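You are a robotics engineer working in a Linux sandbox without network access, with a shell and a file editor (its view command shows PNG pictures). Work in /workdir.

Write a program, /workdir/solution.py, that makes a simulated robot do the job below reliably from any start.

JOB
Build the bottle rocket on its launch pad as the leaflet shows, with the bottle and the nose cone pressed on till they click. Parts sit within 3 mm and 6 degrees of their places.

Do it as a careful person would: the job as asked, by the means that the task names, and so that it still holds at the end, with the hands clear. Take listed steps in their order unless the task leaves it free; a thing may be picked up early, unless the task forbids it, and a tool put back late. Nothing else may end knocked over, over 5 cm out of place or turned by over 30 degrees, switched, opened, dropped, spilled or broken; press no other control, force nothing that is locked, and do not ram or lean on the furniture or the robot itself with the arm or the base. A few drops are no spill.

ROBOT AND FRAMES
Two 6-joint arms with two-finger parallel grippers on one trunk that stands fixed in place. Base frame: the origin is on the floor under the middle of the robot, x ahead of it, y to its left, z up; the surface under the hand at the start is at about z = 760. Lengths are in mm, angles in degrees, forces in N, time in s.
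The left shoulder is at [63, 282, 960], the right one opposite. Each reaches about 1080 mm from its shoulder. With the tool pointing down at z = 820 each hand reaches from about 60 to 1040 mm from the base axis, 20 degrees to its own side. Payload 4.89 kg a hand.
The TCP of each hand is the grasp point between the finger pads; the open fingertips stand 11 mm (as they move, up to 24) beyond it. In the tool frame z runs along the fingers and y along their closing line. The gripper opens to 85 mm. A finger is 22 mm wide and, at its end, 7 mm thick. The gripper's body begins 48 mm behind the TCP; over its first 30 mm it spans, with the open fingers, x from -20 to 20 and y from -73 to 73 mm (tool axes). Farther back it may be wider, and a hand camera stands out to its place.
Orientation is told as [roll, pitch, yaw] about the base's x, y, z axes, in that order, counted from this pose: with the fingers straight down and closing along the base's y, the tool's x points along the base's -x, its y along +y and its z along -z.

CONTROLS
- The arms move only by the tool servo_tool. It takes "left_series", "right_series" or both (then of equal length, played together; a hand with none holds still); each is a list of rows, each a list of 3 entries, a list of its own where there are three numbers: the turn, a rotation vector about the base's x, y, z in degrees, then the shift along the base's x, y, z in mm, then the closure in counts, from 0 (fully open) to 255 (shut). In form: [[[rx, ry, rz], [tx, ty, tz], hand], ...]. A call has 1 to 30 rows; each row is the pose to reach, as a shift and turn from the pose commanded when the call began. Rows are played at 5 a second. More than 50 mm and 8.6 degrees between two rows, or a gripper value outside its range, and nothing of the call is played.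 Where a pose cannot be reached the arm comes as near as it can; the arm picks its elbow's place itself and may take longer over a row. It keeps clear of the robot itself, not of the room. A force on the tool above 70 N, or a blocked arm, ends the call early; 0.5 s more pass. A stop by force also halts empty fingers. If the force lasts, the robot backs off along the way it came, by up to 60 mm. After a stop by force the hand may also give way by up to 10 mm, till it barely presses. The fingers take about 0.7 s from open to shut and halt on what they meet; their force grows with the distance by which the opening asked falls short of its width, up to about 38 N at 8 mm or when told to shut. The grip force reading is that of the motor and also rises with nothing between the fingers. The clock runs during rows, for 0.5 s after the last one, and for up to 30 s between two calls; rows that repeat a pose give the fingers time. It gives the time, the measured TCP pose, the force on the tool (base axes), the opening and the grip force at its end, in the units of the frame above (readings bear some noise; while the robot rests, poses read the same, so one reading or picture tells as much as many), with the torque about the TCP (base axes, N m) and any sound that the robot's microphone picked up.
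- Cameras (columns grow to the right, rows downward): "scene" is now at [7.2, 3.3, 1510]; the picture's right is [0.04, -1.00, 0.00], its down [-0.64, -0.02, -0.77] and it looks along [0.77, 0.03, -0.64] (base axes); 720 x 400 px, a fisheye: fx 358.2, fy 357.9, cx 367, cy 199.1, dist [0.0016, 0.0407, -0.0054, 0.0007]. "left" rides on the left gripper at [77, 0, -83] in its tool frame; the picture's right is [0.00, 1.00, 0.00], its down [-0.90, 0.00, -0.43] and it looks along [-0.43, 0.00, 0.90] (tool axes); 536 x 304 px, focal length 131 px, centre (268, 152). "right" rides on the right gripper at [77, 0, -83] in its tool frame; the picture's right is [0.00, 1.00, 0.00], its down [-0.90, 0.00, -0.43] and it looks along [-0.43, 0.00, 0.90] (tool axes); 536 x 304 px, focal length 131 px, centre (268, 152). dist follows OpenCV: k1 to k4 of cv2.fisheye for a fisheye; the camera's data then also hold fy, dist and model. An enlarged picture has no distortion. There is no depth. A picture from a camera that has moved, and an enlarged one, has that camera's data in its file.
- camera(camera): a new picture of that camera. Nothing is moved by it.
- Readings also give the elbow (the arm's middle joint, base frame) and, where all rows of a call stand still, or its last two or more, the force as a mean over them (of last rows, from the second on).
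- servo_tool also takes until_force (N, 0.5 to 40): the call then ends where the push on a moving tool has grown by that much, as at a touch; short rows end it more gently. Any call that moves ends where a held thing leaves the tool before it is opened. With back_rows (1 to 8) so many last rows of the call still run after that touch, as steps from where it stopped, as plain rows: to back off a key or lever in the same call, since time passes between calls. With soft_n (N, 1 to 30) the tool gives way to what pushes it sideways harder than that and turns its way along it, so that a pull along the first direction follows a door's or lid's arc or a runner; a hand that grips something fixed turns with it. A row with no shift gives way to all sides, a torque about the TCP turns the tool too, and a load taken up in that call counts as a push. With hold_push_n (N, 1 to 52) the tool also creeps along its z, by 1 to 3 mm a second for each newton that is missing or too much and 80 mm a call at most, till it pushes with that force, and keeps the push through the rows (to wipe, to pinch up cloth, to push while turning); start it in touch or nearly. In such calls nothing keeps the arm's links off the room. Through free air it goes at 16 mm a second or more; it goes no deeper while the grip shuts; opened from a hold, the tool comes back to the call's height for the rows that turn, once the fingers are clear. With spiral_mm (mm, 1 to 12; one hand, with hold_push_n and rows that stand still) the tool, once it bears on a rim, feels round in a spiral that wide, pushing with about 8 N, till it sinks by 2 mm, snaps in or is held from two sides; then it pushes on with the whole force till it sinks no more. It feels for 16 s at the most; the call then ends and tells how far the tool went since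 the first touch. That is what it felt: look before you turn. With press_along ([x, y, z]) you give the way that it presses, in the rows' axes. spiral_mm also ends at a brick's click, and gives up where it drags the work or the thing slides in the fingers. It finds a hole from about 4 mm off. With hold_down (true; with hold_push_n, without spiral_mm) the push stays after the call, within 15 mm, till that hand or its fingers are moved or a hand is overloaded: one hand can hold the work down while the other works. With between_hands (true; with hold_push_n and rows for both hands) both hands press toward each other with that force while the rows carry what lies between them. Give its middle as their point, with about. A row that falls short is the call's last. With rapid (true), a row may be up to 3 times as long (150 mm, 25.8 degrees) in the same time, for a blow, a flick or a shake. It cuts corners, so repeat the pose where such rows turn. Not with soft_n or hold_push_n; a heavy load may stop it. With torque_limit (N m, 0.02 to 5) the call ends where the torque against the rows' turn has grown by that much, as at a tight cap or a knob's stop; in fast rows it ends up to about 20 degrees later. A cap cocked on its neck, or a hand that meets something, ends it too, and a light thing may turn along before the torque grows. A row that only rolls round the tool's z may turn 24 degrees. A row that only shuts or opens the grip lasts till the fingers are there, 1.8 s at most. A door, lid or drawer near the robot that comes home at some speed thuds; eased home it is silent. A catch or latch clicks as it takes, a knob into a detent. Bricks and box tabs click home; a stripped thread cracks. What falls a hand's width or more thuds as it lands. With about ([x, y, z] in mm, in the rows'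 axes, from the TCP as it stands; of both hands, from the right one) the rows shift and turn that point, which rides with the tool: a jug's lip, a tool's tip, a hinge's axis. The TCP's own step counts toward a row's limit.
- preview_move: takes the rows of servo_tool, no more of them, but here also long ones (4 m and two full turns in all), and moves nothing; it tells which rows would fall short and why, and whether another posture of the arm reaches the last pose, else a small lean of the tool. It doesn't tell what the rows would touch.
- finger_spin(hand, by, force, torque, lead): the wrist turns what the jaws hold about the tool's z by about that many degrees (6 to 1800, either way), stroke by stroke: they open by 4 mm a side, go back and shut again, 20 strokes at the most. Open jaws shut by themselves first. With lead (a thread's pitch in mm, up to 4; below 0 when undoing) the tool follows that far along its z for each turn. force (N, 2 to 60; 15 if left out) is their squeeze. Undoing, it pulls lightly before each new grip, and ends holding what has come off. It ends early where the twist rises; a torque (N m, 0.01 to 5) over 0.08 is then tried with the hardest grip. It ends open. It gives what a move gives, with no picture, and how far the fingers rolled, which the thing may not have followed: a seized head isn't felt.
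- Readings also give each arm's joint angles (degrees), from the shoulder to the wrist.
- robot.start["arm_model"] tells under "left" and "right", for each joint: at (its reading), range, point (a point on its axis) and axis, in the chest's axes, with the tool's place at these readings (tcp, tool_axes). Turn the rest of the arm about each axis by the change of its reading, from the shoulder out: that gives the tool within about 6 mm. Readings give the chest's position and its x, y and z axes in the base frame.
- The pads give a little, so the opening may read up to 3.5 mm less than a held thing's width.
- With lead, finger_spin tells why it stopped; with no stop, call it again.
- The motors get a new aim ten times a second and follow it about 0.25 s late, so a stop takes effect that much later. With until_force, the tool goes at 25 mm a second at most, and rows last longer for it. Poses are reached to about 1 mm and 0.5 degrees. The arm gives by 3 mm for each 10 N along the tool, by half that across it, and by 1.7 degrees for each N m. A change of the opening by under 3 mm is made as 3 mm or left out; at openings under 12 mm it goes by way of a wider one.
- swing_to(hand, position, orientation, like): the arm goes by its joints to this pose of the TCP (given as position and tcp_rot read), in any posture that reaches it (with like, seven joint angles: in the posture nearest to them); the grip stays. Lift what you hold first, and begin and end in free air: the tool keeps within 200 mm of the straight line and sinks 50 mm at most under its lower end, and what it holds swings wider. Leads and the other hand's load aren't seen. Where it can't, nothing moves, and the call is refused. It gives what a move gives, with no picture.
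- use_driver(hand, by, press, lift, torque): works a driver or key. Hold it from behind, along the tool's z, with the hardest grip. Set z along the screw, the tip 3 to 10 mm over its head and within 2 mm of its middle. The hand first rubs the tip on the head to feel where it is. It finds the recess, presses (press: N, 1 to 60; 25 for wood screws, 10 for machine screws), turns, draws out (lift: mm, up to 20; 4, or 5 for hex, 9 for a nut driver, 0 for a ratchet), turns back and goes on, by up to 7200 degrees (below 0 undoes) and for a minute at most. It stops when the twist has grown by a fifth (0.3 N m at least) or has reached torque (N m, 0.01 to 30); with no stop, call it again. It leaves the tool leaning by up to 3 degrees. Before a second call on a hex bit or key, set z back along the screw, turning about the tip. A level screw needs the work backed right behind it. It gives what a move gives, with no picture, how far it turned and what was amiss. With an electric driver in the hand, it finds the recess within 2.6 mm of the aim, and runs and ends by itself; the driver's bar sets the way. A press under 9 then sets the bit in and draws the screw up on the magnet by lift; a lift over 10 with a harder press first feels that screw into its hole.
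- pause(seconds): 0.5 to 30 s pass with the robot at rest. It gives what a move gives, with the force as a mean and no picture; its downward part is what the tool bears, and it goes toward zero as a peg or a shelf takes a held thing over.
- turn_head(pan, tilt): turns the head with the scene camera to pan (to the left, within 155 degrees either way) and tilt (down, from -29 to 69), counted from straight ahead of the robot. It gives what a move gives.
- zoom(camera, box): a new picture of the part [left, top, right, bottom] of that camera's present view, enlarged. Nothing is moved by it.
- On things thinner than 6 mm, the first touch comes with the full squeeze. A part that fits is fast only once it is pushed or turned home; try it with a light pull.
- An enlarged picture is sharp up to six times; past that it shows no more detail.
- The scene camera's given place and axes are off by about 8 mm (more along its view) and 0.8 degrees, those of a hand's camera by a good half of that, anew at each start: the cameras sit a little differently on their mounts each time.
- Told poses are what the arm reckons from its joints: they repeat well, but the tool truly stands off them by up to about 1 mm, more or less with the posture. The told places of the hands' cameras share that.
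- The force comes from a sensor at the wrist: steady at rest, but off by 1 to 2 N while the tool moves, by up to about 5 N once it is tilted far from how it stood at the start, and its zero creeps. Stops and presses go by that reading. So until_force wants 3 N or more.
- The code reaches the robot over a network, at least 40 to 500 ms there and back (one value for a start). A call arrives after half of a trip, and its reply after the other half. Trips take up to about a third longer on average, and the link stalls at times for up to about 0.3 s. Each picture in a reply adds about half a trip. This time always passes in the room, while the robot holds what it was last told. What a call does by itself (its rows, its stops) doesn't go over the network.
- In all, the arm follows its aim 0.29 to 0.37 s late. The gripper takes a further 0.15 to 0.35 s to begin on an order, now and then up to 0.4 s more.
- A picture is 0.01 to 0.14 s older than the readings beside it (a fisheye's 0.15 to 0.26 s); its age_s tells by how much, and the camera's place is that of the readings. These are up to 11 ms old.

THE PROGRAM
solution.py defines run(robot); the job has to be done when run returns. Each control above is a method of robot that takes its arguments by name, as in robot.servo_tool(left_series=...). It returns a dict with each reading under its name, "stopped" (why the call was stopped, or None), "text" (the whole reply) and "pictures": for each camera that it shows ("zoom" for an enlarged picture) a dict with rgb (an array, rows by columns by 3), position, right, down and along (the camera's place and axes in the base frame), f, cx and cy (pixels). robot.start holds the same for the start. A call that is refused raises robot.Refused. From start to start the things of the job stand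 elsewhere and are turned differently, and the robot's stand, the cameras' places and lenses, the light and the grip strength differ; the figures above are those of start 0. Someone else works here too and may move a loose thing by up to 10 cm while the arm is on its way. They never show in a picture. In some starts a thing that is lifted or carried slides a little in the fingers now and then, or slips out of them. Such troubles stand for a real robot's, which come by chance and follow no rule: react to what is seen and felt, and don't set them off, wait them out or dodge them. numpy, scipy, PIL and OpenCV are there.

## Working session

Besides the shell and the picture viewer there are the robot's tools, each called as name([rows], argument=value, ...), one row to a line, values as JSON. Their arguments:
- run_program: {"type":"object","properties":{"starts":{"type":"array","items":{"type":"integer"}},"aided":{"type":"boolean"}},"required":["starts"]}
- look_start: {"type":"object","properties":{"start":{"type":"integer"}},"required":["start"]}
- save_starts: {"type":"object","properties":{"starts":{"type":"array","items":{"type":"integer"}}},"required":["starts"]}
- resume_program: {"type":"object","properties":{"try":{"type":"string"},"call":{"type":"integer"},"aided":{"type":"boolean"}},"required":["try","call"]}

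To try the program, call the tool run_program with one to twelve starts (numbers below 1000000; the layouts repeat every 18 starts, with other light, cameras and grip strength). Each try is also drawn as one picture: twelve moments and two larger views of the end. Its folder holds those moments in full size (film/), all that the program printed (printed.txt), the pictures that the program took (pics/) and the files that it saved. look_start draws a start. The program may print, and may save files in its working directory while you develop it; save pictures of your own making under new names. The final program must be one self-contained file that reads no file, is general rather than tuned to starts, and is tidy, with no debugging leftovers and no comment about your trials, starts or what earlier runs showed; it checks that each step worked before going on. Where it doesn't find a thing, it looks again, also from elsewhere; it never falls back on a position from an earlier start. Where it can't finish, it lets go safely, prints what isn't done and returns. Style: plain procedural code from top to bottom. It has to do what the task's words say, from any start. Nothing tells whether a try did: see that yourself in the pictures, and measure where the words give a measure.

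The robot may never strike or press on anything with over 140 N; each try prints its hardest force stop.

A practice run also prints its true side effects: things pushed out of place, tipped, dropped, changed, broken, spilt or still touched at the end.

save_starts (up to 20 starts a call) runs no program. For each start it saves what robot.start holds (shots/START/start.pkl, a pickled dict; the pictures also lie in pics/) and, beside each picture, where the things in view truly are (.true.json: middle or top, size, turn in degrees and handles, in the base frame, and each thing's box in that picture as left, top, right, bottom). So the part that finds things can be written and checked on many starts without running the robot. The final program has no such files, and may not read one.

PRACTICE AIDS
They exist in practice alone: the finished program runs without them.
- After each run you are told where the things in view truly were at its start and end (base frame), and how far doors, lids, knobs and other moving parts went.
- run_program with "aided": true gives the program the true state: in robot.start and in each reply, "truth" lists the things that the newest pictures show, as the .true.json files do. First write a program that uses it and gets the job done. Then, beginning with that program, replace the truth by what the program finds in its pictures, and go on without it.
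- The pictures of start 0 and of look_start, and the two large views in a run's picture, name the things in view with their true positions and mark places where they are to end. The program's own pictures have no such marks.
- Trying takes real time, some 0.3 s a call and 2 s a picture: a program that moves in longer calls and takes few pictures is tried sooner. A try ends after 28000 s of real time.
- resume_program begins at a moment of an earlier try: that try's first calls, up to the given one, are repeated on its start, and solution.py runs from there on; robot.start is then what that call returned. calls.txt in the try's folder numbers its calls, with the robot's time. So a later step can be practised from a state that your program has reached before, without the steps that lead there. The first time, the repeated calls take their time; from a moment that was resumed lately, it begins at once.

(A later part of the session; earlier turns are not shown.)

```bash
cd /workdir && cat src/c_vision* src/d_find*
```

```text
# ---------------------------------------------------------------- pictures

def project(view, points):
    q = apply(inv(view["camera"]), points)
    return q[..., :2] / np.maximum(q[..., 2:], 1.0) * view["f"] + view["centre"]


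def on_level(view, pixels, height):
    """Where the rays through these pixels reach that height."""
    q = (np.asarray(pixels, float) - view["centre"]) / view["f"]
    rays = np.concatenate([q, np.ones_like(q[..., :1])], -1) @ view["camera"][:3, :3].T
    eye = view["camera"][:3, 3]
    return eye + rays * (height - eye[2]) / np.minimum(rays[..., 2:], -0.05)


def sample(image, pixels):
    pixels = pixels.astype(np.float32)
    return cv2.remap(image, pixels[..., 0], pixels[..., 1], cv2.INTER_LINEAR,
                     borderMode=cv2.BORDER_REPLICATE)


def tone(view, name):
    """A picture that is high where the named colour is, scaled to the exposure."""
    if name.startswith("not "):
        return -tone(view, name[4:])
    if name not in view:
        r, g, b = cv2.split(cv2.GaussianBlur(view["rgb"].astype(np.float32), (0, 0), 0.7))
        high, low = np.maximum(np.maximum(r, g), b), np.minimum(np.minimum(r, g), b)
        level = float(np.percentile(low, 99.5) if name == "white" else np.percentile(high, 90))
        view[name] = {
            "red": r - g - 1.5 * np.maximum(b - g, 0),
            "yellow": np.minimum(r, 1.6 * g) - b,
            "blue": 2 * (b - np.maximum(r, g)),
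            "pink": np.minimum(r, b) - g,
            "grey": low - high,
            "white": low,
            "bright": high,
        }[name] / max(level, 1.0)
    return view[name]


def hue(view, name):
    """Like tone, but the same in light and shade."""
    return tone(view, name) / (tone(view, "bright") + 0.09)


def hidden_by_fingers(view, points):
    """Which points lie behind the fingers of the camera's own hand."""
    to_tool = inv(view["tool"])
    eye = apply(to_tool, view["camera"][:3, 3])
    rays = apply(to_tool, points) - eye + 1e-9
    hidden = np.zeros(len(rays), bool)
    half, tip = view["opening"] / 2, fingertip(view["opening"])
    for low, high in (((-12, half + 0.5, -90), (12, half + 7, tip + 1)),
                      ((-12, half + 5, -90), (12, half + 14, tip - 7)),
                      ((-20, half + 1, -90), (20, half + 32, tip - 35)),
                      ((-21, 0, -150), (21, 75, -50))):
        for side in (1, -1):
            a, b = ((np.multiply(c, (1, side, 1)) - eye) / rays for c in (low, high))
            enter, leave = np.minimum(a, b).max(1), np.maximum(a, b).min(1)
            hidden |= (enter < leave) & (enter < 1) & (leave > 0)
    return hidden


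def silhouette(view, pieces, pose):
    mask = np.zeros(view["rgb"].shape[:2], np.uint8)
    for piece in pieces:
        hull = cv2.convexHull((project(view, apply(pose, piece)) * 16).astype(np.int32))
        cv2.fillConvexPoly(mask, hull, 1, shift=4)
    return mask


def area_of(view, pieces, pose, margin):
    """The silhouette, grown by that many mm."""
    depth = max(apply(inv(view["camera"]) @ pose, np.vstack(pieces).mean(0))[2], 60)
    size = 2 * int(np.ceil(margin * view["f"] / depth)) + 1
    return cv2.dilate(silhouette(view, pieces, pose), np.ones((size, size)))


def outline(view, pieces, pose):
    """Points of the model on its outline in this view, with the outward normals in the picture."""
    points, normals = [], []
    for piece in pieces:
        pixels = project(view, apply(pose, piece))
        a = cv2.convexHull(pixels.astype(np.float32), returnPoints=False).ravel()
        b = np.roll(a, -1)
        sides = pixels[b] - pixels[a]
        lengths = norm(sides) + 1e-9
        ends = np.cumsum(lengths)
        marks = np.arange(1.0, ends[-1], max(3.0, ends[-1] / 500))
        k = np.searchsorted(ends, marks)
        part = (1 - (ends[k] - marks) / lengths[k])[:, None]
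        points.append(piece[a[k]] * (1 - part) + piece[b[k]] * part)
        normals.append(sides[k, ::-1] * (1, -1) / lengths[k, None])
    points, normals = np.vstack(points), np.vstack(normals)
    pixels = project(view, apply(pose, points))
    size = np.array(view["rgb"].shape[1::-1])
    keep = ((pixels > 3) & (pixels < size - 4)).all(1)
    if keep.any():
        keep &= sample(silhouette(view, pieces, pose), (pixels + 2.5 * normals)[None])[0] == 0
    return points[keep], normals[keep]


def find_edges(image, pixels, normals, reach):
    """For each pixel: how far along its normal the picture falls most steeply, and by how much."""
    steps = np.arange(-reach - 3, reach + 3.01, 0.5)
    profile = sample(image, pixels[:, None] + normals[:, None] * steps[:, None])
    fall = profile[:, :-4] - profile[:, 4:]
    steps = steps[2:-2]
    k = (fall * np.exp(-0.5 * (steps / (reach + 1)) ** 2))[:, 4:-4].argmax(1) + 4
    rows, near = np.arange(len(k))[:, None], k[:, None] + np.arange(-4, 5)
    peak = np.maximum(fall[rows, near] - 0.5 * fall[rows, k[:, None]], 0) + 1e-9
    drop = profile[rows, k[:, None] - 3] - profile[rows, k[:, None] + 7]
    return (peak * steps[near]).sum(1) / peak.sum(1), drop[:, 0]


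def fit(layers, pose, spread, reach=4.0, above=-np.inf, fingers_hide=True):
    """Move a model till its outlines lie on the edges in the views.

    Each layer is a view, convex pieces and their colour. spread tells how far the pose may be
    off along and about its own axes; reach is how far edges are sought at first; only the
    outlines above that height count. Returns the pose and the share of them that found an edge.
    """
    start, spread = pose, np.asarray(spread, float)
    for reach in np.maximum(reach * np.array([1, 1, 0.6, 0.35, 0.2, 0.1, 0.1]), 0.5):
        rows, gaps, scales, strong = [], [], [], []
        for view, pieces, colour in layers:
            points, normals = outline(view, pieces, pose)
            seen = apply(pose, points)[:, 2] > above
            if fingers_hide:
                seen &= ~hidden_by_fingers(view, apply(pose, points))
            if "covered" in view and len(points):
                seen &= sample(view["covered"], project(view, apply(pose, points))[None])[0] == 0
            points, normals = points[seen], normals[seen]
            if len(points) < 5:
                continue
            pixels = project(view, apply(pose, points))
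            per_mm = view["f"] / max(np.median(apply(inv(view["camera"]) @ pose, points)[:, 2]), 30)
            width = max(2.0, np.round(reach * per_mm))
            gap, drop = find_edges(tone(view, colour), pixels, normals, width)
            nudges = [shift(a * 0.01) for a in (X, Y, Z)] + [turn(a, 0.01) for a in (X, Y, Z)]
            rows.append(np.stack([((project(view, apply(pose @ n, points)) - pixels) * normals).sum(1)
                                  for n in nudges], 1) / 0.01)
            gaps.append(gap)
            scales.append(np.full(len(gap), max(0.7, width / 3)))
            strong.append(drop > 0.07)
        if not rows:
            return start, 0.0
        rows, gaps, scales, strong = map(np.concatenate, (rows, gaps, scales, strong))
        moved = inv(start) @ pose
        moved, step = np.r_[moved[:3, 3], rotvec(moved)], np.zeros(6)
        for _ in range(6):
            weight = strong / (1 + ((gaps - rows @ step) / scales) ** 2) / (2 * scales) ** 2 * min(1, 60 / len(gaps))
            step = np.linalg.solve((rows.T * weight) @ rows + np.diag(spread ** -2),
                                   (rows.T * weight) @ gaps - moved / spread ** 2)
        pose = pose @ shift(step[:3]) @ turn(step[3:])
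    return pose, float(np.mean(strong & (abs(gaps - rows @ step) < 1.5)))


# ---------------------------------------------------------------- finding things in a picture

SCENE = {}      # "mat": front x, right y, left y; "leaflet": foot x, right y, left y
LOOSE = {}      # name: poses of the parts that are still to be taken
BUILT = {}      # step: pose of the pad and of each part on it
FIXTURES = {}   # balls over the fins' holders and over the boards near a fallen part
STANDING = (5, 5, 0.3, 0.05, 0.05, 8)


def kind_of(name):
    return "fin" if "fin" in name else name


def colour_of(name):
    return {"cone": "red", "bottle": "blue", "collar": "white", "pad": "grey"}.get(name, name.split()[0])


def middle_of(name, pose):
    return apply(pose, {"pad": (0, 0, 35), "collar": (0, 0, 28), "fin": (18, 0, 28), "bottle": (0, 0, 92),
                        "cone": (0, 0, 34)}[kind_of(name)])


def is_upright(pose):
    return angle_between(pose[:3, 2], Z) < 6


def known_parts():
    return [(name, pose) for name in LOOSE for pose in LOOSE[name]] + list(BUILT.items())


def layers_of(name, view, pose):
    kind = kind_of(name)
    if kind == "bottle":
        height = apply(inv(pose), view["camera"][:3, 3])[2]
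        rims = [z for z, way in zip(LABEL_ENDS, (-1, 1)) if (height - z) * way > 8]
        return [(LABEL, "blue")] + [([lathe((LABEL_RADIUS, z))], "not blue") for z in rims]
    if kind == "pad":
        return [(PAD, "grey"), (PEG_TOP, "white")]
    if kind == "collar":
        return [(COLLAR_TOP, "white"), (COLLAR, "white"), (BORE, "not white")]
    return [(SHAPES[kind], colour_of(name))]


def measure(views, name, pose, spread, reach=4.0, about=np.eye(4), above=-np.inf, narrowed=1.0):
    """Fit the part from a pose near the true one. Returns its pose and the share of its edges seen.

    The spread counts in the part's frame moved by about; along that frame's y it may be narrowed.
    """
    layers = [(view, [apply(inv(about), piece) * (1, narrowed, 1) for piece in pieces], colour)
              for view in views for pieces, colour in layers_of(name, view, pose)]
    fitted, share = fit(layers, pose @ about, spread, reach, above)
    fitted = fitted @ inv(about)
    if name in ("pad", "bottle", "cone"):
        fitted = fitted @ turn(Z, -heading((inv(pose) @ fitted)[:3, 0]))
    return fitted, share


def measure_resting(view, name, pose, reach=4.0):
    """Fit a part that stands or lies loose. A holder may hide a fin's foot."""
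    if is_upright(pose):
        return measure([view], name, pose, STANDING, reach, above=pose[2, 3] + 13 if "fin" in name else -np.inf)
    spread = (4, 4, 4, 6, 6, 6) if name == "bottle" else (4, 4, 0.7, 1, 1, 6)
    return measure([view], name, pose, spread, reach, inv(pose) @ shift(middle_of(name, pose)))


def behind_leaflet(points):
    """How far the points lie behind the plane of the leaflet, which leans back by 30 degrees."""
    return (np.asarray(points) - (SCENE["leaflet"][0], 0, TABLE)) @ (0.866, 0, -0.5)


def in_work_area(view, points):
    """Whether a part seen at these points could be a real one and not a drawing on the leaflet."""
    x, y = points[..., 0], points[..., 1]
    front, right, left = SCENE["mat"]
    eye, depth = view["camera"][:3, 3], behind_leaflet(points)
    crossing = y + (eye[1] - y) * depth / np.maximum(depth - behind_leaflet(eye), 1)
    drawn = (depth > 0) & (crossing > SCENE["leaflet"][1] - 10) & (crossing < SCENE["leaflet"][2] + 10)
    return (x > front - 300) & (x < front + 330) & (y > right - 60) & (y < left + 20) & ~drawn


def plan_view(view, height):
    """A 1 mm grid over the work area at that height, its pixels, and where the view covers it."""
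    front, right, left = SCENE["mat"]
    xs, ys = np.arange(front - 300, front + 400), np.arange(right - 150, left + 150)
    grid = np.stack(np.broadcast_arrays(xs[:, None], ys, height), -1)
    pixels = project(view, grid)
    return grid, pixels, ((pixels > 0) & (pixels < np.array(view["rgb"].shape[1::-1]) - 1)).all(-1)


def ring_mean(image, inner, outer):
    r = np.hypot(*np.mgrid[-outer:outer + 1, -outer:outer + 1])
    kernel = ((r >= inner) & (r <= outer)).astype(np.float32)
    return cv2.filter2D(image, -1, kernel / kernel.sum())


def peaks(score, grid, least, count=3):
    score, found = score.copy(), []
    while len(found) < count and score.max() > least:
        i, j = np.unravel_index(score.argmax(), score.shape)
        found.append((float(score[i, j]), grid[i, j]))
        score[max(i - 40, 0):i + 40, max(j - 40, 0):j + 40] = 0
    return found


def find_mat(views):
    points = []
    for view in views:
        pink = cv2.erode((hue(view, "pink") > 0.15).astype(np.uint8), np.ones((3, 3)))
        points.append(on_level(view, np.argwhere(pink)[:, ::-1], TABLE))
    points = np.vstack(points)
    points = points[norm(points[:, :2]) < 1400]
    if len(points) < 300:
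        return None
    front = np.percentile(points[:, 0], 1)
    return (front, *np.percentile(points[points[:, 0] < front + 200, 1], (0.5, 99.5)))


def find_leaflet(views):
    """The foot of the leaflet: the longest straight edge of paper on the mat."""
    paper = mat = False
    front, right, left = SCENE["mat"]
    for view in views:
        grid, pixels, covered = plan_view(view, TABLE)
        covered &= (grid[..., 0] > front + 100) & (grid[..., 1] > right) & (grid[..., 1] < left)
        paper |= covered & (sample(hue(view, "grey"), pixels) > -0.26) & (sample(tone(view, "white"), pixels) > 0.45)
        mat |= covered & (sample(hue(view, "pink"), pixels) > 0.15)
    edge = paper[6:] & ~paper[:-6]
    length = np.convolve(edge.sum(1), np.ones(5) / 5, "same")
    if length.max() < 120:
        return None
    row = length.argmax() + 3
    ys, middle = grid[0, mat[row + 8], 1], np.median(grid[0, edge[row - 3], 1])
    return grid[row, 0, 0], max(ys[ys < middle], default=right), min(ys[ys > middle], default=left)


def spot_pad(view):
    grid, pixels, covered = plan_view(view, TABLE + DECK - 2)
    white = sample(tone(view, "white"), pixels)
    grey = ((sample(hue(view, "grey"), pixels) > -0.22) & (white > 0.25) & (white < 0.82) & covered).astype(np.float32)
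    score = (ring_mean(grey, 0, 58) - ring_mean(grey, 66, 78)) * in_work_area(view, grid)
    return [(s, shift(p[0], p[1], TABLE)) for s, p in peaks(score, grid, 0.35)]


def spot_collar(view):
    found = []
    for level in (BOARD, TABLE):
        grid, pixels, covered = plan_view(view, level + 45)
        white = sample(tone(view, "white"), pixels) * covered
        around = np.maximum(ring_mean(white, 0, 11), ring_mean(white, 23, 34))
        score = (ring_mean(white, 16, 19) - around) * in_work_area(view, grid)
        score *= ring_mean(covered.astype(np.float32), 0, 30) > 0.98
        for s, p in peaks(score, grid, 0.12):
            poses = [shift(p[0], p[1], level) @ turn(Z, a) for a in range(-45, 45, 5)]
            lit = [tone(view, "white")[silhouette(view, COLLAR_TOP, q) > 0].mean() for q in poses]
            found.append((s, poses[np.argmax(lit)]))
    return found


def resting_poses(kind):
    """How a part may stand or lie, with its middle over the origin."""
    if kind == "cone":
        return [shift(0, 0, BOARD), shift(0, 0, TABLE)]
    if kind == "fin":
        return [turn(Z, a) @ shift(-20, 0, BOARD) for a in range(0, 360, 10)]
    lying = shift(0, 0, BOARD + 24) @ turn(Y, 92) @ shift(0, 0, -np.mean(LABEL_ENDS))
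    return [shift(0, 0, BOARD)] + [turn(Z, a) @ lying for a in range(0, 180, 10)]


def coloured_area(view, name, pose):
    """The pixels that show the part's colour if it is at that pose."""
    masks = [silhouette(view, pieces, pose) for pieces, _ in layers_of(name, view, pose)]
    return masks[0] & (sum(masks[1:]) == 0)


def colour_mask(view, name):
    colour = colour_of(name)
    if colour == "white":
        mask = (hue(view, "grey") > -0.2) & (tone(view, "white") > 0.4)
    else:
        mask = hue(view, colour) > {"red": 0.42, "yellow": 0.55, "blue": 0.4}[colour]
    return (mask & (hue(view, "red") < 0.42) if colour == "yellow" else mask).astype(np.uint8)


def patches_in(view, name, mask):
    """The outlines of those patches of the mask whose size suits the part."""
    least, most = {"collar": (1200, 7000), "fin": (120, 6000), "cone": (1500, 15000), "bottle": (500, 15000)}[kind_of(name)]
    found = []
    for contour in cv2.findContours(mask, cv2.RETR_EXTERNAL, cv2.CHAIN_APPROX_NONE)[0]:
        area = cv2.contourArea(contour)
        depth = apply(inv(view["camera"]), on_level(view, contour[:, 0].mean(0), TABLE + 30))[2]
        if area > 15 and least < area * (depth / view["f"]) ** 2 < most:
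            found.append(contour[:, 0])
    return found


def centroid(mask):
    moments = cv2.moments(mask, True)
    return np.array([moments["m10"], moments["m01"]]) / max(moments["m00"], 1)


def spot_coloured(view, name):
    """Match each patch of the part's colour with the part's silhouettes."""
    kind, mask, found = kind_of(name), colour_mask(view, name), []
    for contour in patches_in(view, name, mask):
        patch = cv2.drawContours(np.zeros_like(mask), [contour], 0, 1, -1)
        middle = centroid(patch)
        matches = []
        for rest in resting_poses(kind):
            centre = middle_of(name, rest)
            seen_at = on_level(view, middle, centre[2])
            if in_work_area(view, seen_at):
                pose = shift(seen_at - centre) @ rest
                pose = shift(seen_at - on_level(view, centroid(coloured_area(view, name, pose)), centre[2])) @ pose
                model = coloured_area(view, name, pose)
                matches.append((np.count_nonzero(model & patch) / np.count_nonzero(model | patch), pose))
        found += [m for m in sorted(matches, key=lambda m: -m[0])[:3] if m[0] > 0.45]
    return found


def spot(view, name):
    """Rough poses at which the part may be, the likeliest first."""
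    found = spot_pad(view) if name == "pad" else spot_collar(view) if name == "collar" else spot_coloured(view, name)
    return [pose for _, pose in sorted(found, key=lambda f: -f[0])]


def stars_point_up(view, pose):
    """From -1 to 1: whether the stars on the label point along z, as they do toward the bottle's base."""
    eye = apply(inv(pose), view["camera"][:3, 3])
    arcs, zs = np.meshgrid(np.arange(-30, 30, 0.4), np.arange(LABEL_ENDS[0] + 1, LABEL_ENDS[1] - 1, 0.4))
    a = np.arctan2(eye[1], eye[0]) + arcs / LABEL_RADIUS
    skin = np.stack([LABEL_RADIUS * np.cos(a), LABEL_RADIUS * np.sin(a), zs], -1)
    blue = sample(hue(view, "blue"), project(view, apply(pose, skin)))
    count, labels, stats, _ = cv2.connectedComponentsWithStats((blue < 0.5 * np.median(blue)).astype(np.uint8))
    rim = set(np.r_[labels[0], labels[-1], labels[:, 0], labels[:, -1]])
    votes = []
    for k in set(range(1, count)) - rim:
        if 150 < stats[k, cv2.CC_STAT_AREA] < 900:
            star = (zs + 1j * arcs)[labels == k]
            star -= star.mean()
            votes.append((star ** 5).sum().real / (abs(star) ** 5).sum())
    return float(np.mean(votes)) if len(votes) >= 2 else 0.0


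def recognise(view, name):
    """Exact poses of the parts of that name in a close view, the best fitting first."""
    found = []
    for pose in spot(view, name)[:9]:
        pose, share = measure_resting(view, name, pose, 6)
        pose, share = measure_resting(view, name, pose, 2)
        if name == "bottle" and not is_upright(pose):
            up = stars_point_up(view, pose)
            pose = pose if up > 0 else pose @ shift(0, 0, sum(LABEL_ENDS)) @ turn(X, 180)
            share *= abs(up) > 0.15
        found.append((share, pose))
    best = []
    for share, pose in sorted(found, key=lambda f: -f[0]):
        if share > 0.5 and all(norm(middle_of(name, pose) - middle_of(name, q)) > 25 for q in best):
            best.append(pose)
    return best


def stray_patches(view, name):
    """Patches of the part's colour that neither a known part nor the leaflet accounts for."""
    mask = colour_mask(view, name)
    for other, pose in known_parts():
        if colour_of(other) == colour_of(name) or (other, name) == ("pad", "collar"):
            mask &= 1 - area_of(view, SHAPES[kind_of(other)], pose, 2.5)
    return [patch for patch in patches_in(view, name, mask)
            if in_work_area(view, on_level(view, patch.mean(0), TABLE + 10))]


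def match_hulls(views, patches, name):
    """Rough poses, turned any way, at which the part's hull is most like its patch in each view."""
    sights = [(view["camera"][:3, 3], on_level(view, patch.mean(0), TABLE)) for view, patch in zip(views, patches)]
    across = [np.eye(3) - np.outer(b - a, b - a) / norm(b - a) ** 2 for a, b in sights]
    centre = np.linalg.solve(sum(across), sum(m @ a for m, (a, _) in zip(across, sights)))
    middle = middle_of(name, np.eye(4))
    corners = np.vstack(SHAPES[kind_of(name)])[::5 if name == "cone" else 1] - middle
    turns = Rotation.random(5000, 0).as_matrix()
    points = centre + corners @ turns.transpose(0, 2, 1)
    ways = lathe((1, 0))[::2, :2]
    gaps = np.hstack([(patch @ ways.T).max(0) - (project(view, points) @ ways.T).max(1)
                      for view, patch in zip(views, patches)])
    rows = np.vstack([ways @ (project(view, centre + np.eye(3)) - project(view, centre)).T for view in views])
    offsets = gaps @ np.linalg.pinv(rows).T
    poses = []
    for k in np.argsort(abs(gaps - offsets @ rows.T).mean(1))[:24]:
        poses.append(shift(centre + offsets[k] - turns[k] @ middle))
        poses[-1][:3, :3] = turns[k]
    return poses


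def resting_near(name, pose):
    """Poses near this one at which the part rests on the table, a board or the pad's deck."""
    about = shift(middle_of(name, pose))
    for face in [-Z] + [(0.05, side, 0) for side in (1, -1) if "fin" in name]:
        normal = pose[:3, :3] @ face
        if angle_between(normal, -Z) < 12:
            pose = about @ swing(normal, -Z) @ inv(about) @ pose
    lowest = apply(pose, np.vstack(SHAPES[kind_of(name)]))[:, 2].min()
    return [raised(pose, level - lowest) for level in (TABLE, BOARD, TABLE + DECK) if abs(level - lowest) < 10]


def recognise_fallen(views, patches, name):
    """The exact pose of a part that may lie any way, from two close views; or None."""
    about, options = shift(middle_of(name, np.eye(4))), []
    for pose in match_hulls(views, patches, name):
        for reach in (6, 2):
            pose, share = measure(views, name, pose, (5, 5, 5, 15, 15, 15), reach, about)
        if share > 0.5 and apply(pose, np.vstack(SHAPES[kind_of(name)]))[:, 2].min() > TABLE - 10:
            options.append((share, pose))
    if not options:
        return None
    free, options = best_of(options)[1], []
    for bonus, pose in [(0, free)] + [(0.1, pose) for pose in resting_near(name, free)]:
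        fits = [measure_resting(view, name, pose) for view in views]
        options.append((bonus + np.mean([share for _, share in fits]), max(fits, key=lambda f: f[1])[0]))
    print("    rest", [round(float(o[0]), 2) for o in options])  # DEV
    return best_of(options)[1]


def boards_around(views, name, pose):
    """Balls over what covers the mat round a fallen part: that is at least as high as a board."""
    front, right, left = SCENE["mat"]
    points = box(range(-70, 71, 5), range(-70, 71, 5), [BOARD]) + middle_of(name, pose) * (1, 1, 0)
    covered = (points[:, 0] > front + 6) & (points[:, 1] > right + 6) & (points[:, 1] < left - 6)
    for view in views:
        bare = (hue(view, "pink") > 0.12) | area_of(view, SHAPES[kind_of(name)], pose, 3)
        covered &= sample(bare.astype(np.uint8), project(view, points)[None])[0] == 0
    return np.c_[points[covered] - 5 * Z, np.full(covered.sum(), 5.0)]
```

```bash
cd /workdir && cat src/e_arms* src/f_look*
```

```text
# ---------------------------------------------------------------- moving the arms

SIDE = {"left": 1, "right": -1}
OTHER = {"left": "right", "right": "left"}
READINGS = {}
CLOSURE = {"left": 0, "right": 0}
HELD = {}       # hand: name of the part and its pose in the tool frame
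AIM = {}        # hand: the commanded pose while the tool is kept from it
SOUNDS = []


def call(robot, control, **arguments):
    reply = getattr(robot, control)(**arguments)
    READINGS.update(reply)
    SOUNDS.extend(reply["heard"].split(", ") if reply.get("heard") else [])
    return reply


def tool_pose(hand):
    pose = shift(READINGS[hand + "_position"])
    pose[:3, :3] = Rotation.from_euler("xyz", READINGS[hand + "_tcp_rot"], degrees=True).as_matrix()
    return pose @ pointing()


def opening_of(hand):
    return READINGS[hand + "_grip_width"]


def arm_at(hand, pose):
    """For a tool pose: the reach that is left over, the last joint's angle, and balls round the wrist."""
    side, axis = SIDE[hand], pose[:3, 2]
    base = np.array([60, 420 * side, 960.0])
    wrist = pose[:3, 3] - 242 * axis - base
    pan = np.arctan2(wrist[1], wrist[0]) + side * np.arcsin(134 / max(norm(wrist[:2]), 134))
    across = np.array([-np.sin(pan), np.cos(pan), 0])
    link = np.cross(axis, across)
    knuckle = wrist - 100 * link / max(norm(link), 0.01)
    forearm = knuckle - across * (knuckle @ across)
    roll = -side * np.degrees(np.arctan2(link @ pose[:3, 1], -link @ pose[:3, 0]))
    spare = min(817.2 - norm(forearm), norm(forearm) - 280, 5 * (175 - abs(roll)), 200 * (norm(link) - 0.4))
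    return spare, roll, np.c_[base + [wrist, knuckle, forearm], (60, 65, 65)]


def obstacles(hand, without=None):
    """Balls over the other hand, the fixtures, and all parts but the one at that pose."""
    other = OTHER[hand]
    arm = np.vstack([balls_at(tool_pose(other), hand_balls(other)), arm_at(other, tool_pose(other))[2]])
    parts = [balls_at(pose, BALLS[kind_of(name)]) for name, pose in known_parts() if pose is not without]
    return np.vstack([arm + (0, 0, 0, 15), *FIXTURES.values(), *parts])


def hand_balls(hand):
    """Balls over the gripper and its load, with room for that to slide down."""
    balls = [gripper_balls(opening_of(hand))]
    if hand in HELD:
        name, held = HELD[hand]
        balls += [balls_at(held @ shift(0, 0, -slid), BALLS[kind_of(name)]) for slid in (0, 15, 30)]
    return np.vstack(balls)


def distance_to(*outside):
    """The distance from a block, given how far points lie outside each of its faces."""
    outside = np.stack(outside, -1)
    return norm(np.maximum(outside, 0)) + np.minimum(outside.max(-1), 0)


def room(hand, pose, balls, others):
    """The reach that is left over at a tool pose, and the least gap between the arm and the room.

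    The table beside the mat is taken up by other things, some of them clear. It is kept off,
    but for a little way in need.
    """
    spare, _, wrist = arm_at(hand, pose)
    balls = np.vstack([balls_at(pose, balls), wrist])
    x, y, z, radii = balls.T
    gaps = [z - np.where(radii > 15, BOARD, TABLE), (cdist(balls[:, :3], others[:, :3]) - others[:, 3]).min(1)]
    if SCENE.get("mat"):
        front, right, left = SCENE["mat"]
        beside = distance_to(front - 15 - x, np.minimum(y - right, left - y) + 22, z - TABLE - 110)
        gaps.append(np.maximum(beside, radii + (beside - radii) / 6))
    if SCENE.get("leaflet"):
        _, right, left = SCENE["leaflet"]
        gaps.append(distance_to(-behind_leaflet(balls[:, :3]), right - y, y - left, z - TABLE - 270))
    return spare, (np.min(gaps, 0) - radii).min()


def between(hand, a, b, step=30.0):
    """Poses along the straight way from a to b, turning so that the last joint stays in its range."""
    tilt = rotvec(swing(a[:3, 2], b[:3, 2]))
    shortest = heading((inv(turn(tilt) @ a) @ b)[:3, 0])
    for twist in (shortest, shortest - np.copysign(360, shortest)):
        count = int(np.ceil(max(norm(b[:3, 3] - a[:3, 3]) / step, np.hypot(norm(tilt), twist) / 7, 1)))
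        poses = []
        for part in np.arange(1, count + 1) / count:
            poses.append(turn(tilt, part) @ a @ turn(Z, twist * part))
            poses[-1][:3, 3] = a[:3, 3] + (b[:3, 3] - a[:3, 3]) * part
        if abs(np.diff([arm_at(hand, pose)[1] for pose in [a] + poses])).max() < 180:
            break
    return poses


def play(robot, hand, poses, **options):
    """Take the tool through the poses and let it settle. Returns why it stopped early, or None."""
    poses, stopped = list(poses) + poses[-1:], None
    while poses and not stopped:
        here = AIM.pop(hand, tool_pose(hand))
        count = next((k for k, pose in enumerate(poses[:30]) if k and norm(rotvec(pose @ inv(here))) > 165), 30)
        rows = [[rotvec(pose @ inv(here)).tolist(), (pose[:3, 3] - here[:3, 3]).tolist(), CLOSURE[hand]]
                for pose in poses[:count]]
        stopped = call(robot, "servo_tool", **{hand + "_series": rows}, **options)["stopped"]
        if not stopped and "until_force" in options and norm((poses[:count][-1] - tool_pose(hand))[:3, 3]) > 2:
            AIM[hand] = poses[:count][-1]
        poses = poses[count:]
    if stopped and "left the tool" in stopped:
        call(robot, "pause", seconds=1.5)
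    return stopped


def move(robot, hand, goal, step=30.0, **options):
    return play(robot, hand, between(hand, tool_pose(hand), goal, step), **options)


def closure_for(opening):
    return int(np.clip((85.3 - opening) / 0.3345, 0, 255))


def set_opening(robot, hand, opening):
    closure = closure_for(opening)
    if closure != CLOSURE[hand]:
        CLOSURE[hand] = closure
        play(robot, hand, [tool_pose(hand)] * 4)


def within_reach(hand, pose):
    """The pose, drawn in toward the shoulder till the arm reaches it."""
    inward = np.array([60 - pose[0, 3], 420 * SIDE[hand] - pose[1, 3], 0])
    poses = [shift(inward / norm(inward) * distance) @ pose for distance in range(0, 200, 5)]
    return next((p for p in poses if arm_at(hand, p)[0] > 4), pose)


def travel(robot, hand, goal):
    """Go to the goal by the lowest way that keeps clear. Returns why it stopped early, or None."""
    start, balls, others = tool_pose(hand), hand_balls(hand), obstacles(hand)
    ends = [room(hand, pose, balls, others)[1] for pose in (start, goal)]
    routes = [[]]
    for height, back in itertools.product((0, 30, 70, 120, 180), (0, 70, 160)):
        top = max(start[2, 3], goal[2, 3]) + height
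        over_start, first, last, over_goal = (
            within_reach(hand, shift(-distance, 0, top - pose[2, 3]) @ pose)
            for pose, distance in ((start, 0), (start, back), (goal, back), (goal, 0)))
        routes += [[first], [last], [first, last]]
        if back:
            routes.append([over_start, first, last, over_goal])
    routes.sort(key=lambda route: norm(np.diff([p[:3, 3] for p in [start, *route, goal]], axis=0)).sum())
    best, best_slack = None, -np.inf
    for route in routes:
        legs = list(zip([start] + route, route + [goal]))
        slack = 0.0
        for pose in (pose for a, b in legs for pose in between(hand, a, b, 12)):
            spare, gap = room(hand, pose, balls, others)
            wanted = min(20, *(end - 2 + 0.2 * norm(pose[:3, 3] - p[:3, 3]) for end, p in zip(ends, (start, goal))))
            slack = min(slack, spare, gap - wanted)
            if slack <= best_slack:
                break
        if slack > best_slack:
            best, best_slack = legs, slack
        if slack == 0:
            break
    if best_slack < -18:
        return "no clear way"
    return play(robot, hand, [pose for a, b in best for pose in between(hand, a, b)])


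def park(robot, hand):
    home = shift(520, 330 * SIDE[hand], 1000) @ pointing()
    if norm(home[:3, 3] - tool_pose(hand)[:3, 3]) > 5:
        travel(robot, hand, home)


# ---------------------------------------------------------------- looking

MOUNTS = {"left": MOUNT, "right": MOUNT}


def view_of(hand, picture):
    tool = shift(READINGS[hand + "_position"])
    axes = np.c_[picture["right"], picture["down"], picture["along"]]
    tool[:3, :3] = Rotation.from_matrix(axes).as_matrix() @ MOUNT[:3, :3].T
    return {"rgb": picture["rgb"], "f": picture["f"], "centre": np.array([picture["cx"], picture["cy"]]) - 0.5,
            "tool": tool, "camera": tool @ MOUNTS[hand], "opening": opening_of(hand)}


def look(robot, hand, point, span):
    """An enlarged picture about the point, which shows that many mm of its surroundings."""
    whole = view_of(hand, robot.start["pictures"][hand])
    whole["camera"] = tool_pose(hand) @ MOUNTS[hand]
    size = np.array(whole["rgb"].shape[1::-1], float)
    depth = apply(inv(whole["camera"]), point)[2]
    half = size / 2 / np.clip(size[1] * depth / whole["f"] / span, 1, 6)
    middle = np.clip(project(whole, point), half, size - half)
    box = np.r_[np.maximum(middle - half, 0), np.minimum(middle + half, size)]
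    return view_of(hand, call(robot, "zoom", camera=hand, box=box.tolist())["pictures"]["zoom"])


def calibrate(robot, hand):
    """Find how the camera sits on its mount from a picture of the open fingers."""
    view = look(robot, hand, apply(tool_pose(hand), (5, 0, 0)), 77)
    fingers = [apply(inv(MOUNT), piece) for piece in finger_pieces(view["opening"])]
    fitted, share = fit([(view, fingers, "not bright")], view["camera"], (3, 3, 5, 0.35, 0.35, 0.35), 8,
                        fingers_hide=False)
    if share > 0.6:
        MOUNTS[hand] = MOUNT @ inv(fitted) @ view["camera"]
    return share > 0.6


def go_to_see(robot, hand, point, distance, yaw=0.0, tilt=20.0):
    """Bring the camera that far from the point, looking as nearly as it can along that yaw and tilt."""
    balls, others, options = hand_balls(hand), obstacles(hand), []
    for turned, tilted, off_axis, farther in itertools.product(
            (0, -25, 25, -50, 50), (0, -12, 12, 24, 36), (5, 15, 25), (0, 40, 90)):
        sight = pointing(yaw + turned, tilt + tilted)[:3, 2]
        pose = pointing(yaw + turned, tilt + tilted - off_axis)
        pose[:3, 3] = point - sight * (distance + farther) - apply(pose, MOUNT[:3, 3])
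        options.append((abs(turned) / 2 + abs(tilted) + off_axis / 3 + farther / 4, pose))
    for _, pose in sorted(options, key=lambda option: option[0]):
        spare, gap = room(hand, pose, balls, others)
        if spare > 15 and gap > 25 and not travel(robot, hand, pose):
            return True
    return False


def survey(robot, hand, across, yaw=0.0):
    """A wide view of the mat, at that share of its width from the right."""
    front, right, left = SCENE["mat"]
    point = np.array([front + 85, right + across * (left - right), BOARD])
    go_to_see(robot, hand, point, 350, yaw, 20)
    return look(robot, hand, point, 500)


def is_known(name, pose):
    return any(kind_of(name) == kind_of(other) and norm(middle_of(name, pose) - middle_of(name, place)) < 22
               for other, place in known_parts())


def missing(name):
    """How many parts of that name are not accounted for."""
    return (2 if "fin" in name else 1) - sum(other.startswith(name) for other, _ in known_parts())


def scan(robot, hand, wide, names):
    """Enlarge what looks like these parts in the wide view, and note where they are."""
    close_views = []
    for name in names:
        for rough in spot(wide, name):
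            if not missing(name) or is_known(name, rough):
                continue
            middle = middle_of(name, rough)
            view = next((v for point, v in close_views if norm(point - middle) < 45), None)
            if view is None:
                view = look(robot, hand, middle, 150 if "fin" in name else 170)
                close_views.append((middle, view))
            for pose in recognise(view, name):
                if missing(name) and not is_known(name, pose):
                    LOOSE.setdefault(name, []).append(pose)


def examine(robot, hand, name, point, yaw):
    """The pose of the part near that point, seen from two sides; or None."""
    views, patches = [], []
    for turned in (-45, 45):
        go_to_see(robot, hand, point, 210, yaw + turned, 22)
        view = look(robot, hand, point, 130)
        near = [patch for patch in stray_patches(view, name)
                if norm(on_level(view, patch.mean(0), point[2]) - point) < 45]
        if not near:
            return None
        views.append(view)
        patches.append(max(near, key=cv2.contourArea))
    if norm(views[0]["camera"][:3, 3] - views[1]["camera"][:3, 3]) < 40:
        return None
    pose = recognise_fallen(views, patches, name)
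    if pose is not None:
        FIXTURES["boards"] = boards_around(views, name, pose)
    return pose


def search(robot, hand, name):
    """Look for the missing parts of that name, from one place after another."""
    side = SIDE[hand]
    for seeker, across, yaw in ((hand, 0.18, 0), (OTHER[hand], -0.18, 0), (hand, 0.0, -30), (hand, 0.36, 30),
                                (OTHER[hand], 0.0, 30)):
        if not missing(name):
            break
        park(robot, OTHER[seeker])
        set_opening(robot, seeker, 85)
        wide = survey(robot, seeker, 0.5 + across * side, yaw * side)
        if name in ("collar", "bottle"):
            scan(robot, seeker, wide, [name])
        for patch in stray_patches(wide, name) if name != "bottle" else []:
            if missing(name):
                pose = examine(robot, seeker, name, on_level(wide, patch.mean(0), TABLE + 20), yaw * side / 2)
                if pose is not None and not is_known(name, pose):
                    LOOSE.setdefault(name, []).append(pose)


def find_pad(robot, hand):
    """Find the launch pad; what is built on it has gone with it."""
    for across, yaw in ((0.5, 0), (0.5, -30 * SIDE[hand]), (0.5 + 0.2 * SIDE[hand], 20 * SIDE[hand])):
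        wide = survey(robot, hand, across, yaw)
        for rough in spot(wide, "pad"):
            for pose in recognise(look(robot, hand, middle_of("pad", rough), 170), "pad")[:1]:
                moved = shift(*(pose - BUILT.setdefault("pad", pose))[:2, 3])
                BUILT.update({name: moved @ place for name, place in BUILT.items()})
                return True
    return False


def get_bearings(robot):
    """Calibrate the hand cameras, then find the mat, the leaflet and the parts."""
    views = []
    for hand in SIDE:
        park(robot, hand)
        set_opening(robot, hand, 85)
        if not (calibrate(robot, hand) or calibrate(robot, hand)):
            print(f"The {hand} camera could not be calibrated.")
        views.append(look(robot, hand, apply(tool_pose(hand), (0, 0, 100)), 1000))
    SCENE["mat"] = find_mat(views)
    if SCENE["mat"] is None:
        return False
    views = {hand: survey(robot, hand, 0.5 + 0.24 * SIDE[hand]) for hand in ("right", "left")}
    SCENE["leaflet"] = find_leaflet(views.values())
    if SCENE["leaflet"] is None:
        return False
    scan(robot, "left", views["left"], ["pad", "collar", "red fin", "yellow fin"])
    scan(robot, "right", views["right"], ["bottle", "cone"])
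    for k, pose in enumerate(LOOSE.get("red fin", []) + LOOSE.get("yellow fin", [])):
        FIXTURES[f"holder {k}"] = balls_at(pose, BALLS["holder"])
    park(robot, "right")
    if "pad" in LOOSE:
        BUILT["pad"] = LOOSE.pop("pad")[0]
    return "pad" in BUILT or find_pad(robot, "left")
```

```bash
cd /workdir && cat src/g_plan* src/h_handle*
```

```text
# ---------------------------------------------------------------- choosing grips

# Each step: the hand, what the part goes on, and its place on that.
STEPS = {
    "collar": ("left", "pad", shift(0, 0, DECK)),
    "red fin on the left": ("left", "collar", turn(Z, 90) @ shift(24, 0, 3)),
    "red fin on the right": ("left", "collar", turn(Z, -90) @ shift(24, 0, 3)),
    "yellow fin in front": ("left", "collar", turn(Z, 180) @ shift(24, 0, 3)),
    "yellow fin at the back": ("left", "collar", shift(24, 0, 3)),
    "bottle": ("right", "collar", shift(0, 0, 29.5)),
    "cone": ("right", "bottle", shift(0, 0, 124.5)),
}
TURNS = {"collar": range(0, 360, 90), "fin": [0], "bottle": range(0, 360, 10), "cone": range(0, 360, 15)}
WIDTH = {"collar": 58.7, "fin": 4.7, "bottle": 52.8, "cone": 57.1}
DEPTH = {"collar": 56.1, "fin": 40.5, "bottle": 26.5, "cone": 22.5}         # how far a part slides on
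JUST_CLEAR = {"collar": 36.0, "fin": 48.0, "bottle": 50.0, "cone": 70.0}    # the open hand's way back off it
# Where a lying fin can be held by its edges: the closing line's angle to its foot, its middle x and z, the width.
ACROSS_FIN = ((0, 23.75, 12, 52.3), (39, 18.3, 16.8, 53.3), (90, 15, 31.5, 60.0))
FAILED_GRIPS = []


def part_of(step):
    return " ".join(step.split()[:2])


def place_of(step):
    _, base, place = STEPS[step]
    return (shift(BUILT["pad"][:3, 3]) if base == "pad" else BUILT[base]) @ place


def building_grips(kind):
    """Grips with which a part can be set in: a cost, the tool's pose in the part's frame, the width."""
    if kind == "collar":
        grips = [(lean / 6, shift(0, 0, 36) @ pointing(0, lean)) for lean in (0, 12, 24, 34)]
    elif kind == "fin":
        grips = [(abs(lean) / 6, shift(x, 0, 48) @ pointing(0, lean))
                 for x, lean in ((21, 0), (21, 6), (21, 12), (21, 24), (21, 34), (24, -6), (26, -12))]
    elif kind == "cone":
        grips = [(abs(lean - 25) / 6, shift(0, 0, z) @ pointing(0, lean))
                 for z, lean in ((31, 12), (28, 25), (26, 37), (24, 48), (23, 60))]
    else:
        grips = [(abs(lean - 62) / 5 + abs(z - 102) / 8, shift(0, 0, z) @ pointing(0, lean) @ shift(0, 0, -9))
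                 for lean in (50, 60, 70, 78, 88) for z in (74, 88, 102, 116, 128) if lean > 50 or z > 104]
    return [(cost, grip, WIDTH[kind]) for cost, grip in grips]


def tip_at(point, tool, opening, way):
    """The tool, turned as it is, with the part of its fingers that is farthest that way at the point."""
    corners = apply(tool, np.vstack(finger_pieces(opening)[::2]))
    ahead = corners @ way
    return shift(point - corners[ahead > ahead.max() - 0.3].mean(0)) @ tool


def handling_grips(kind):
    """Grips with which a part that lies badly can be lifted and put down better."""
    if kind == "fin":
        grips = [(0, shift(24, 0, 32) @ pointing(yaw, lean) @ shift(0, 0, -16), WIDTH[kind])
                 for yaw in (0, 180) for lean in range(-165, 181, 15)]
        for side, flip in itertools.product((1, -1), (0, 180)):
            for lean in (35, 45, 55, 65):
                tool = pointing(90 * side, lean) @ turn(Z, flip)
                point = (23.75, 2 * side, 7 + 12.4 * np.sin(np.radians(lean)))
                grips.append((abs(lean - 55) / 10, tip_at(point, tool, 52.3, side * Y), 52.3))
            for (angle, x, z, width), lean in itertools.product(ACROSS_FIN, (90, 70, 110, 50, 130)):
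                tool = turn(Y, -angle) @ pointing(90 * side, lean) @ turn(Z, flip)
                grips.append((angle / 10 + abs(lean - 90) / 5, tip_at((x, 2 * side, z), tool, width, side * Y), width))
        return grips
    height, yaw, width = {"collar": (24, 45, 52.6), "bottle": (92, 0, 52.8), "cone": (22, 0, 57.1)}[kind]
    return building_grips(kind) + [
        (0, shift(0, 0, height) @ pointing(yaw, lean) @ turn(Z, flip) @ shift(0, 0, -9), width)
        for lean in (35, 50, 65, 90, 120) for flip in (0, 180)]


def merit(hand, poses, balls, others):
    """How well the arm fits at all these tool poses; minus infinity if it does not."""
    spare, gap = np.min([room(hand, pose, balls, others) for pose in poses], axis=0)
    if spare < 3 or gap < -5:
        return -np.inf
    return min(spare, 35) / 2 + min(gap, 4) * 4 + min(gap, 12) - abs(arm_at(hand, poses[0])[1]) / 35


def best_pick(hand, name, pose, grip, width):
    """The merit of the best turn of the grip about a loose part, and the grip so turned."""
    kind, others, options = kind_of(name), obstacles(hand, pose), []
    balls = np.vstack([gripper_balls(width + 18), gripper_balls(width)])
    for angle in TURNS[kind]:
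        tool = pose @ turn(Z, angle) @ grip
        if tool[2, 2] < -0.15:
            way = [tool, tool @ shift(0, 0, -30), tool @ shift(0, 0, -JUST_CLEAR[kind] - 25), raised(tool, 60)]
            failures = sum(norm((tool - bad)[:3, 3]) < 15 and norm(rotvec(inv(bad) @ tool)) < 25 for bad in FAILED_GRIPS)
            options.append((merit(hand, way, balls, others) - 20 * abs(tool[2, 1]) - 25 * failures, turn(Z, angle) @ grip))
    return best_of(options)


def best_turn(hand, step, held):
    """The merit of the best turn of the held part about its place, and that turn."""
    kind = kind_of(step)
    balls, others = gripper_balls(WIDTH[kind] + 6), obstacles(hand)
    tools = [(place_of(step) @ turn(Z, angle) @ inv(held), angle) for angle in TURNS[kind]]
    return best_of((merit(hand, [tool, raised(tool, DEPTH[kind] + 30)], balls, others), angle) for tool, angle in tools)


def best_rest(hand, name, pose, held, width):
    """The merit of the best way to put a held part on the bare table before the mat, and its pose there.

    Upright is best; else it stays turned as at that pose, with its top toward the robot.
    """
    kind, balls, others, options = kind_of(name), gripper_balls(width + 18), obstacles(hand), []
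    spots = [np.array([SCENE["mat"][0] - back, y * SIDE[hand], TABLE]) for back in (80, 150) for y in (110, 230)]
    spot = max(spots, key=lambda p: min((norm(others[:, :3] - p) - others[:, 3]).min(), 110))
    attitudes = [(40, 180, turn(Z, -heading(pose[:3, 2])) @ pose)] + [(0, 0, np.eye(4))] * (kind != "bottle")
    for (cost, best_yaw, attitude), yaw in itertools.product(attitudes, range(-180, 180, 30)):
        rest = turn(Z, best_yaw + yaw) @ attitude
        lowest = apply(rest, np.vstack(SHAPES[kind]))[:, 2].min()
        rest = shift(spot - (*middle_of(name, rest)[:2], lowest)) @ rest
        tool = rest @ inv(held)
        if tool[2, 2] < -0.3:
            ease = merit(hand, [tool, raised(tool, 60), tool @ shift(0, 0, -70)], balls, others)
            options.append((ease - cost - abs(yaw) / 6, rest))
    return best_of(options)


def plan_step(hand, step):
    """The loose part to take for this step, the grip on it and its width; or None."""
    name, options = part_of(step), []
    for cost, grip, width in building_grips(kind_of(step)):
        at_place = best_turn(hand, step, inv(grip))
        for pose in LOOSE.get(name, []) if at_place else []:
            pick = best_pick(hand, name, pose, grip, width)
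            if pick:
                options.append((pick[0] + at_place[0] - cost, (pose, pick[1], width)))
    return (best_of(options) or (0, None))[1]


def plan_putting_right(hand, name, pose):
    """A grip, and its width, with which a part that lies badly can be put down better; or None."""
    options = []
    for cost, grip, width in handling_grips(kind_of(name)):
        pick = best_pick(hand, name, pose, grip, width)
        rest = pick and best_rest(hand, name, pose, inv(pick[1]), width)
        if rest:
            options.append((pick[0] + rest[0] - cost, (pick[1], width)))
    return (best_of(options) or (0, None))[1]


# ---------------------------------------------------------------- taking and putting down

SQUEEZE = {"collar": 10.0, "fin": 10.0, "bottle": 7.3, "cone": 7.1}    # the opening asked, under the width
BOTTLE_LIGHTLY = 3.3        # loose enough for it to come off a peg without the board


def forget(name, pose):
    LOOSE[name] = [other for other in LOOSE[name] if other is not pose]


def still_holds(hand):
    """Whether the part is between the fingers; if it is gone, it counts as missing."""
    if hand in HELD and closure_for(opening_of(hand) - 2) >= CLOSURE[hand]:
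        del HELD[hand]
    return hand in HELD


def let_go(robot, hand, width):
    """Open the fingers clear of that width and draw them straight back."""
    HELD.pop(hand, None)
    set_opening(robot, hand, width + 18)
    move(robot, hand, within_reach(hand, tool_pose(hand) @ shift(0, 0, -70)), 10)


def see_again(robot, hand, name, pose):
    """The part's pose from a close picture, or None if it is no longer there."""
    pose, share = measure_resting(look(robot, hand, middle_of(name, pose), 120), name, pose)
    return pose if share > 0.55 else None


def take(robot, hand, name, pose, grip, width):
    """Take up the loose part at that pose. If that fails, the part counts as missing."""
    kind = kind_of(name)
    clear = grip @ shift(0, 0, -JUST_CLEAR[kind])
    set_opening(robot, hand, width + 18)
    stopped = travel(robot, hand, pose @ clear @ shift(0, 0, -35))
    FAILED_GRIPS.append(pose @ grip)
    forget(name, pose)
    if stopped or move(robot, hand, pose @ clear, 10, until_force=6):
        return False
    pose = see_again(robot, hand, name, pose)
    if pose is not None:
        move(robot, hand, pose @ clear @ shift(0, 0, 2))
        move(robot, hand, pose @ grip, 5, until_force=5)
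        pose = see_again(robot, hand, name, pose)
    if pose is None or norm((pose @ grip - tool_pose(hand))[:3, 3]) > 6:
        move(robot, hand, within_reach(hand, tool_pose(hand) @ shift(0, 0, -60)), 10)
        return False
    move(robot, hand, pose @ grip, 2, until_force=5)
    set_opening(robot, hand, width - (BOTTLE_LIGHTLY if kind == "bottle" else SQUEEZE[kind]))
    if abs(opening_of(hand) - width) > 4:
        let_go(robot, hand, width)
        return False
    FAILED_GRIPS.pop()
    HELD[hand] = (name, inv(grip))
    move(robot, hand, raised(tool_pose(hand), 25), 2 if kind == "bottle" else 5)
    set_opening(robot, hand, width - SQUEEZE[kind])
    move(robot, hand, raised(tool_pose(hand), 35), 12)
    return still_holds(hand)


def measure_held(robot, hand, side_views=()):
    """Note how the part sits in the fingers now; it may have slid in them."""
    name, held = HELD[hand]
    view = look(robot, hand, middle_of(name, tool_pose(hand) @ held), 115)
    narrowed = min(1, (view["opening"] + 0.8) / WIDTH["bottle"]) if name == "bottle" else 1
    options = []
    for slid in range(-6, 37, 6):
        pose = raised(view["tool"] @ held, -slid)
        for reach in (5, 2):
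            pose, share = measure([view, *side_views], name, pose, (3, 0.5, 4, 0.7, 5, 0.7), reach,
                                  inv(pose) @ view["tool"], narrowed=narrowed)
        options.append((share - norm((pose - view["tool"] @ held)[:3, 3]) / 300, pose))
    share, pose = best_of(options)
    report(view, side_views, name, view["tool"] @ held, pose, share)  # DEV
    if share > 0.35:
        HELD[hand] = (name, inv(view["tool"]) @ pose)
    return share > 0.35


def put_down(robot, hand):
    """Put the held part on the bare table, upright if it can be."""
    name, held = HELD[hand]
    choice = best_rest(hand, name, tool_pose(hand) @ held, held, opening_of(hand))
    if choice is None:
        return
    rest = choice[1]
    if travel(robot, hand, raised(rest @ inv(held), 50)) or not still_holds(hand):
        return
    measure_held(robot, hand)
    tool = rest @ inv(HELD[hand][1])
    move(robot, hand, raised(tool, 8), 5, until_force=4)
    move(robot, hand, raised(tool, -6), 0.8, until_force=3)
    if still_holds(hand):
        let_go(robot, hand, opening_of(hand))


def fetch(robot, step):
    """Try to take up the step's part with a grip that lets it be set in, or to put right one that lies badly.

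    Returns False if there is nothing to try.
    """
    hand, name = STEPS[step][0], part_of(step)
    search(robot, hand, name)
    park(robot, OTHER[hand])
    fallen = [pose for pose in LOOSE.get(name, []) if "fin" in name and not is_upright(pose)]
    choice = None if fallen else plan_step(hand, step)
    if choice:
        take(robot, hand, name, *choice)
        return True
    for pose, helper in itertools.product(fallen or LOOSE.get(name, []), (hand, OTHER[hand])):
        park(robot, OTHER[helper])
        choice = plan_putting_right(helper, name, pose)
        if choice:
            if take(robot, helper, name, pose, *choice):
                put_down(robot, helper)
            return not still_holds(helper)
    return False
```

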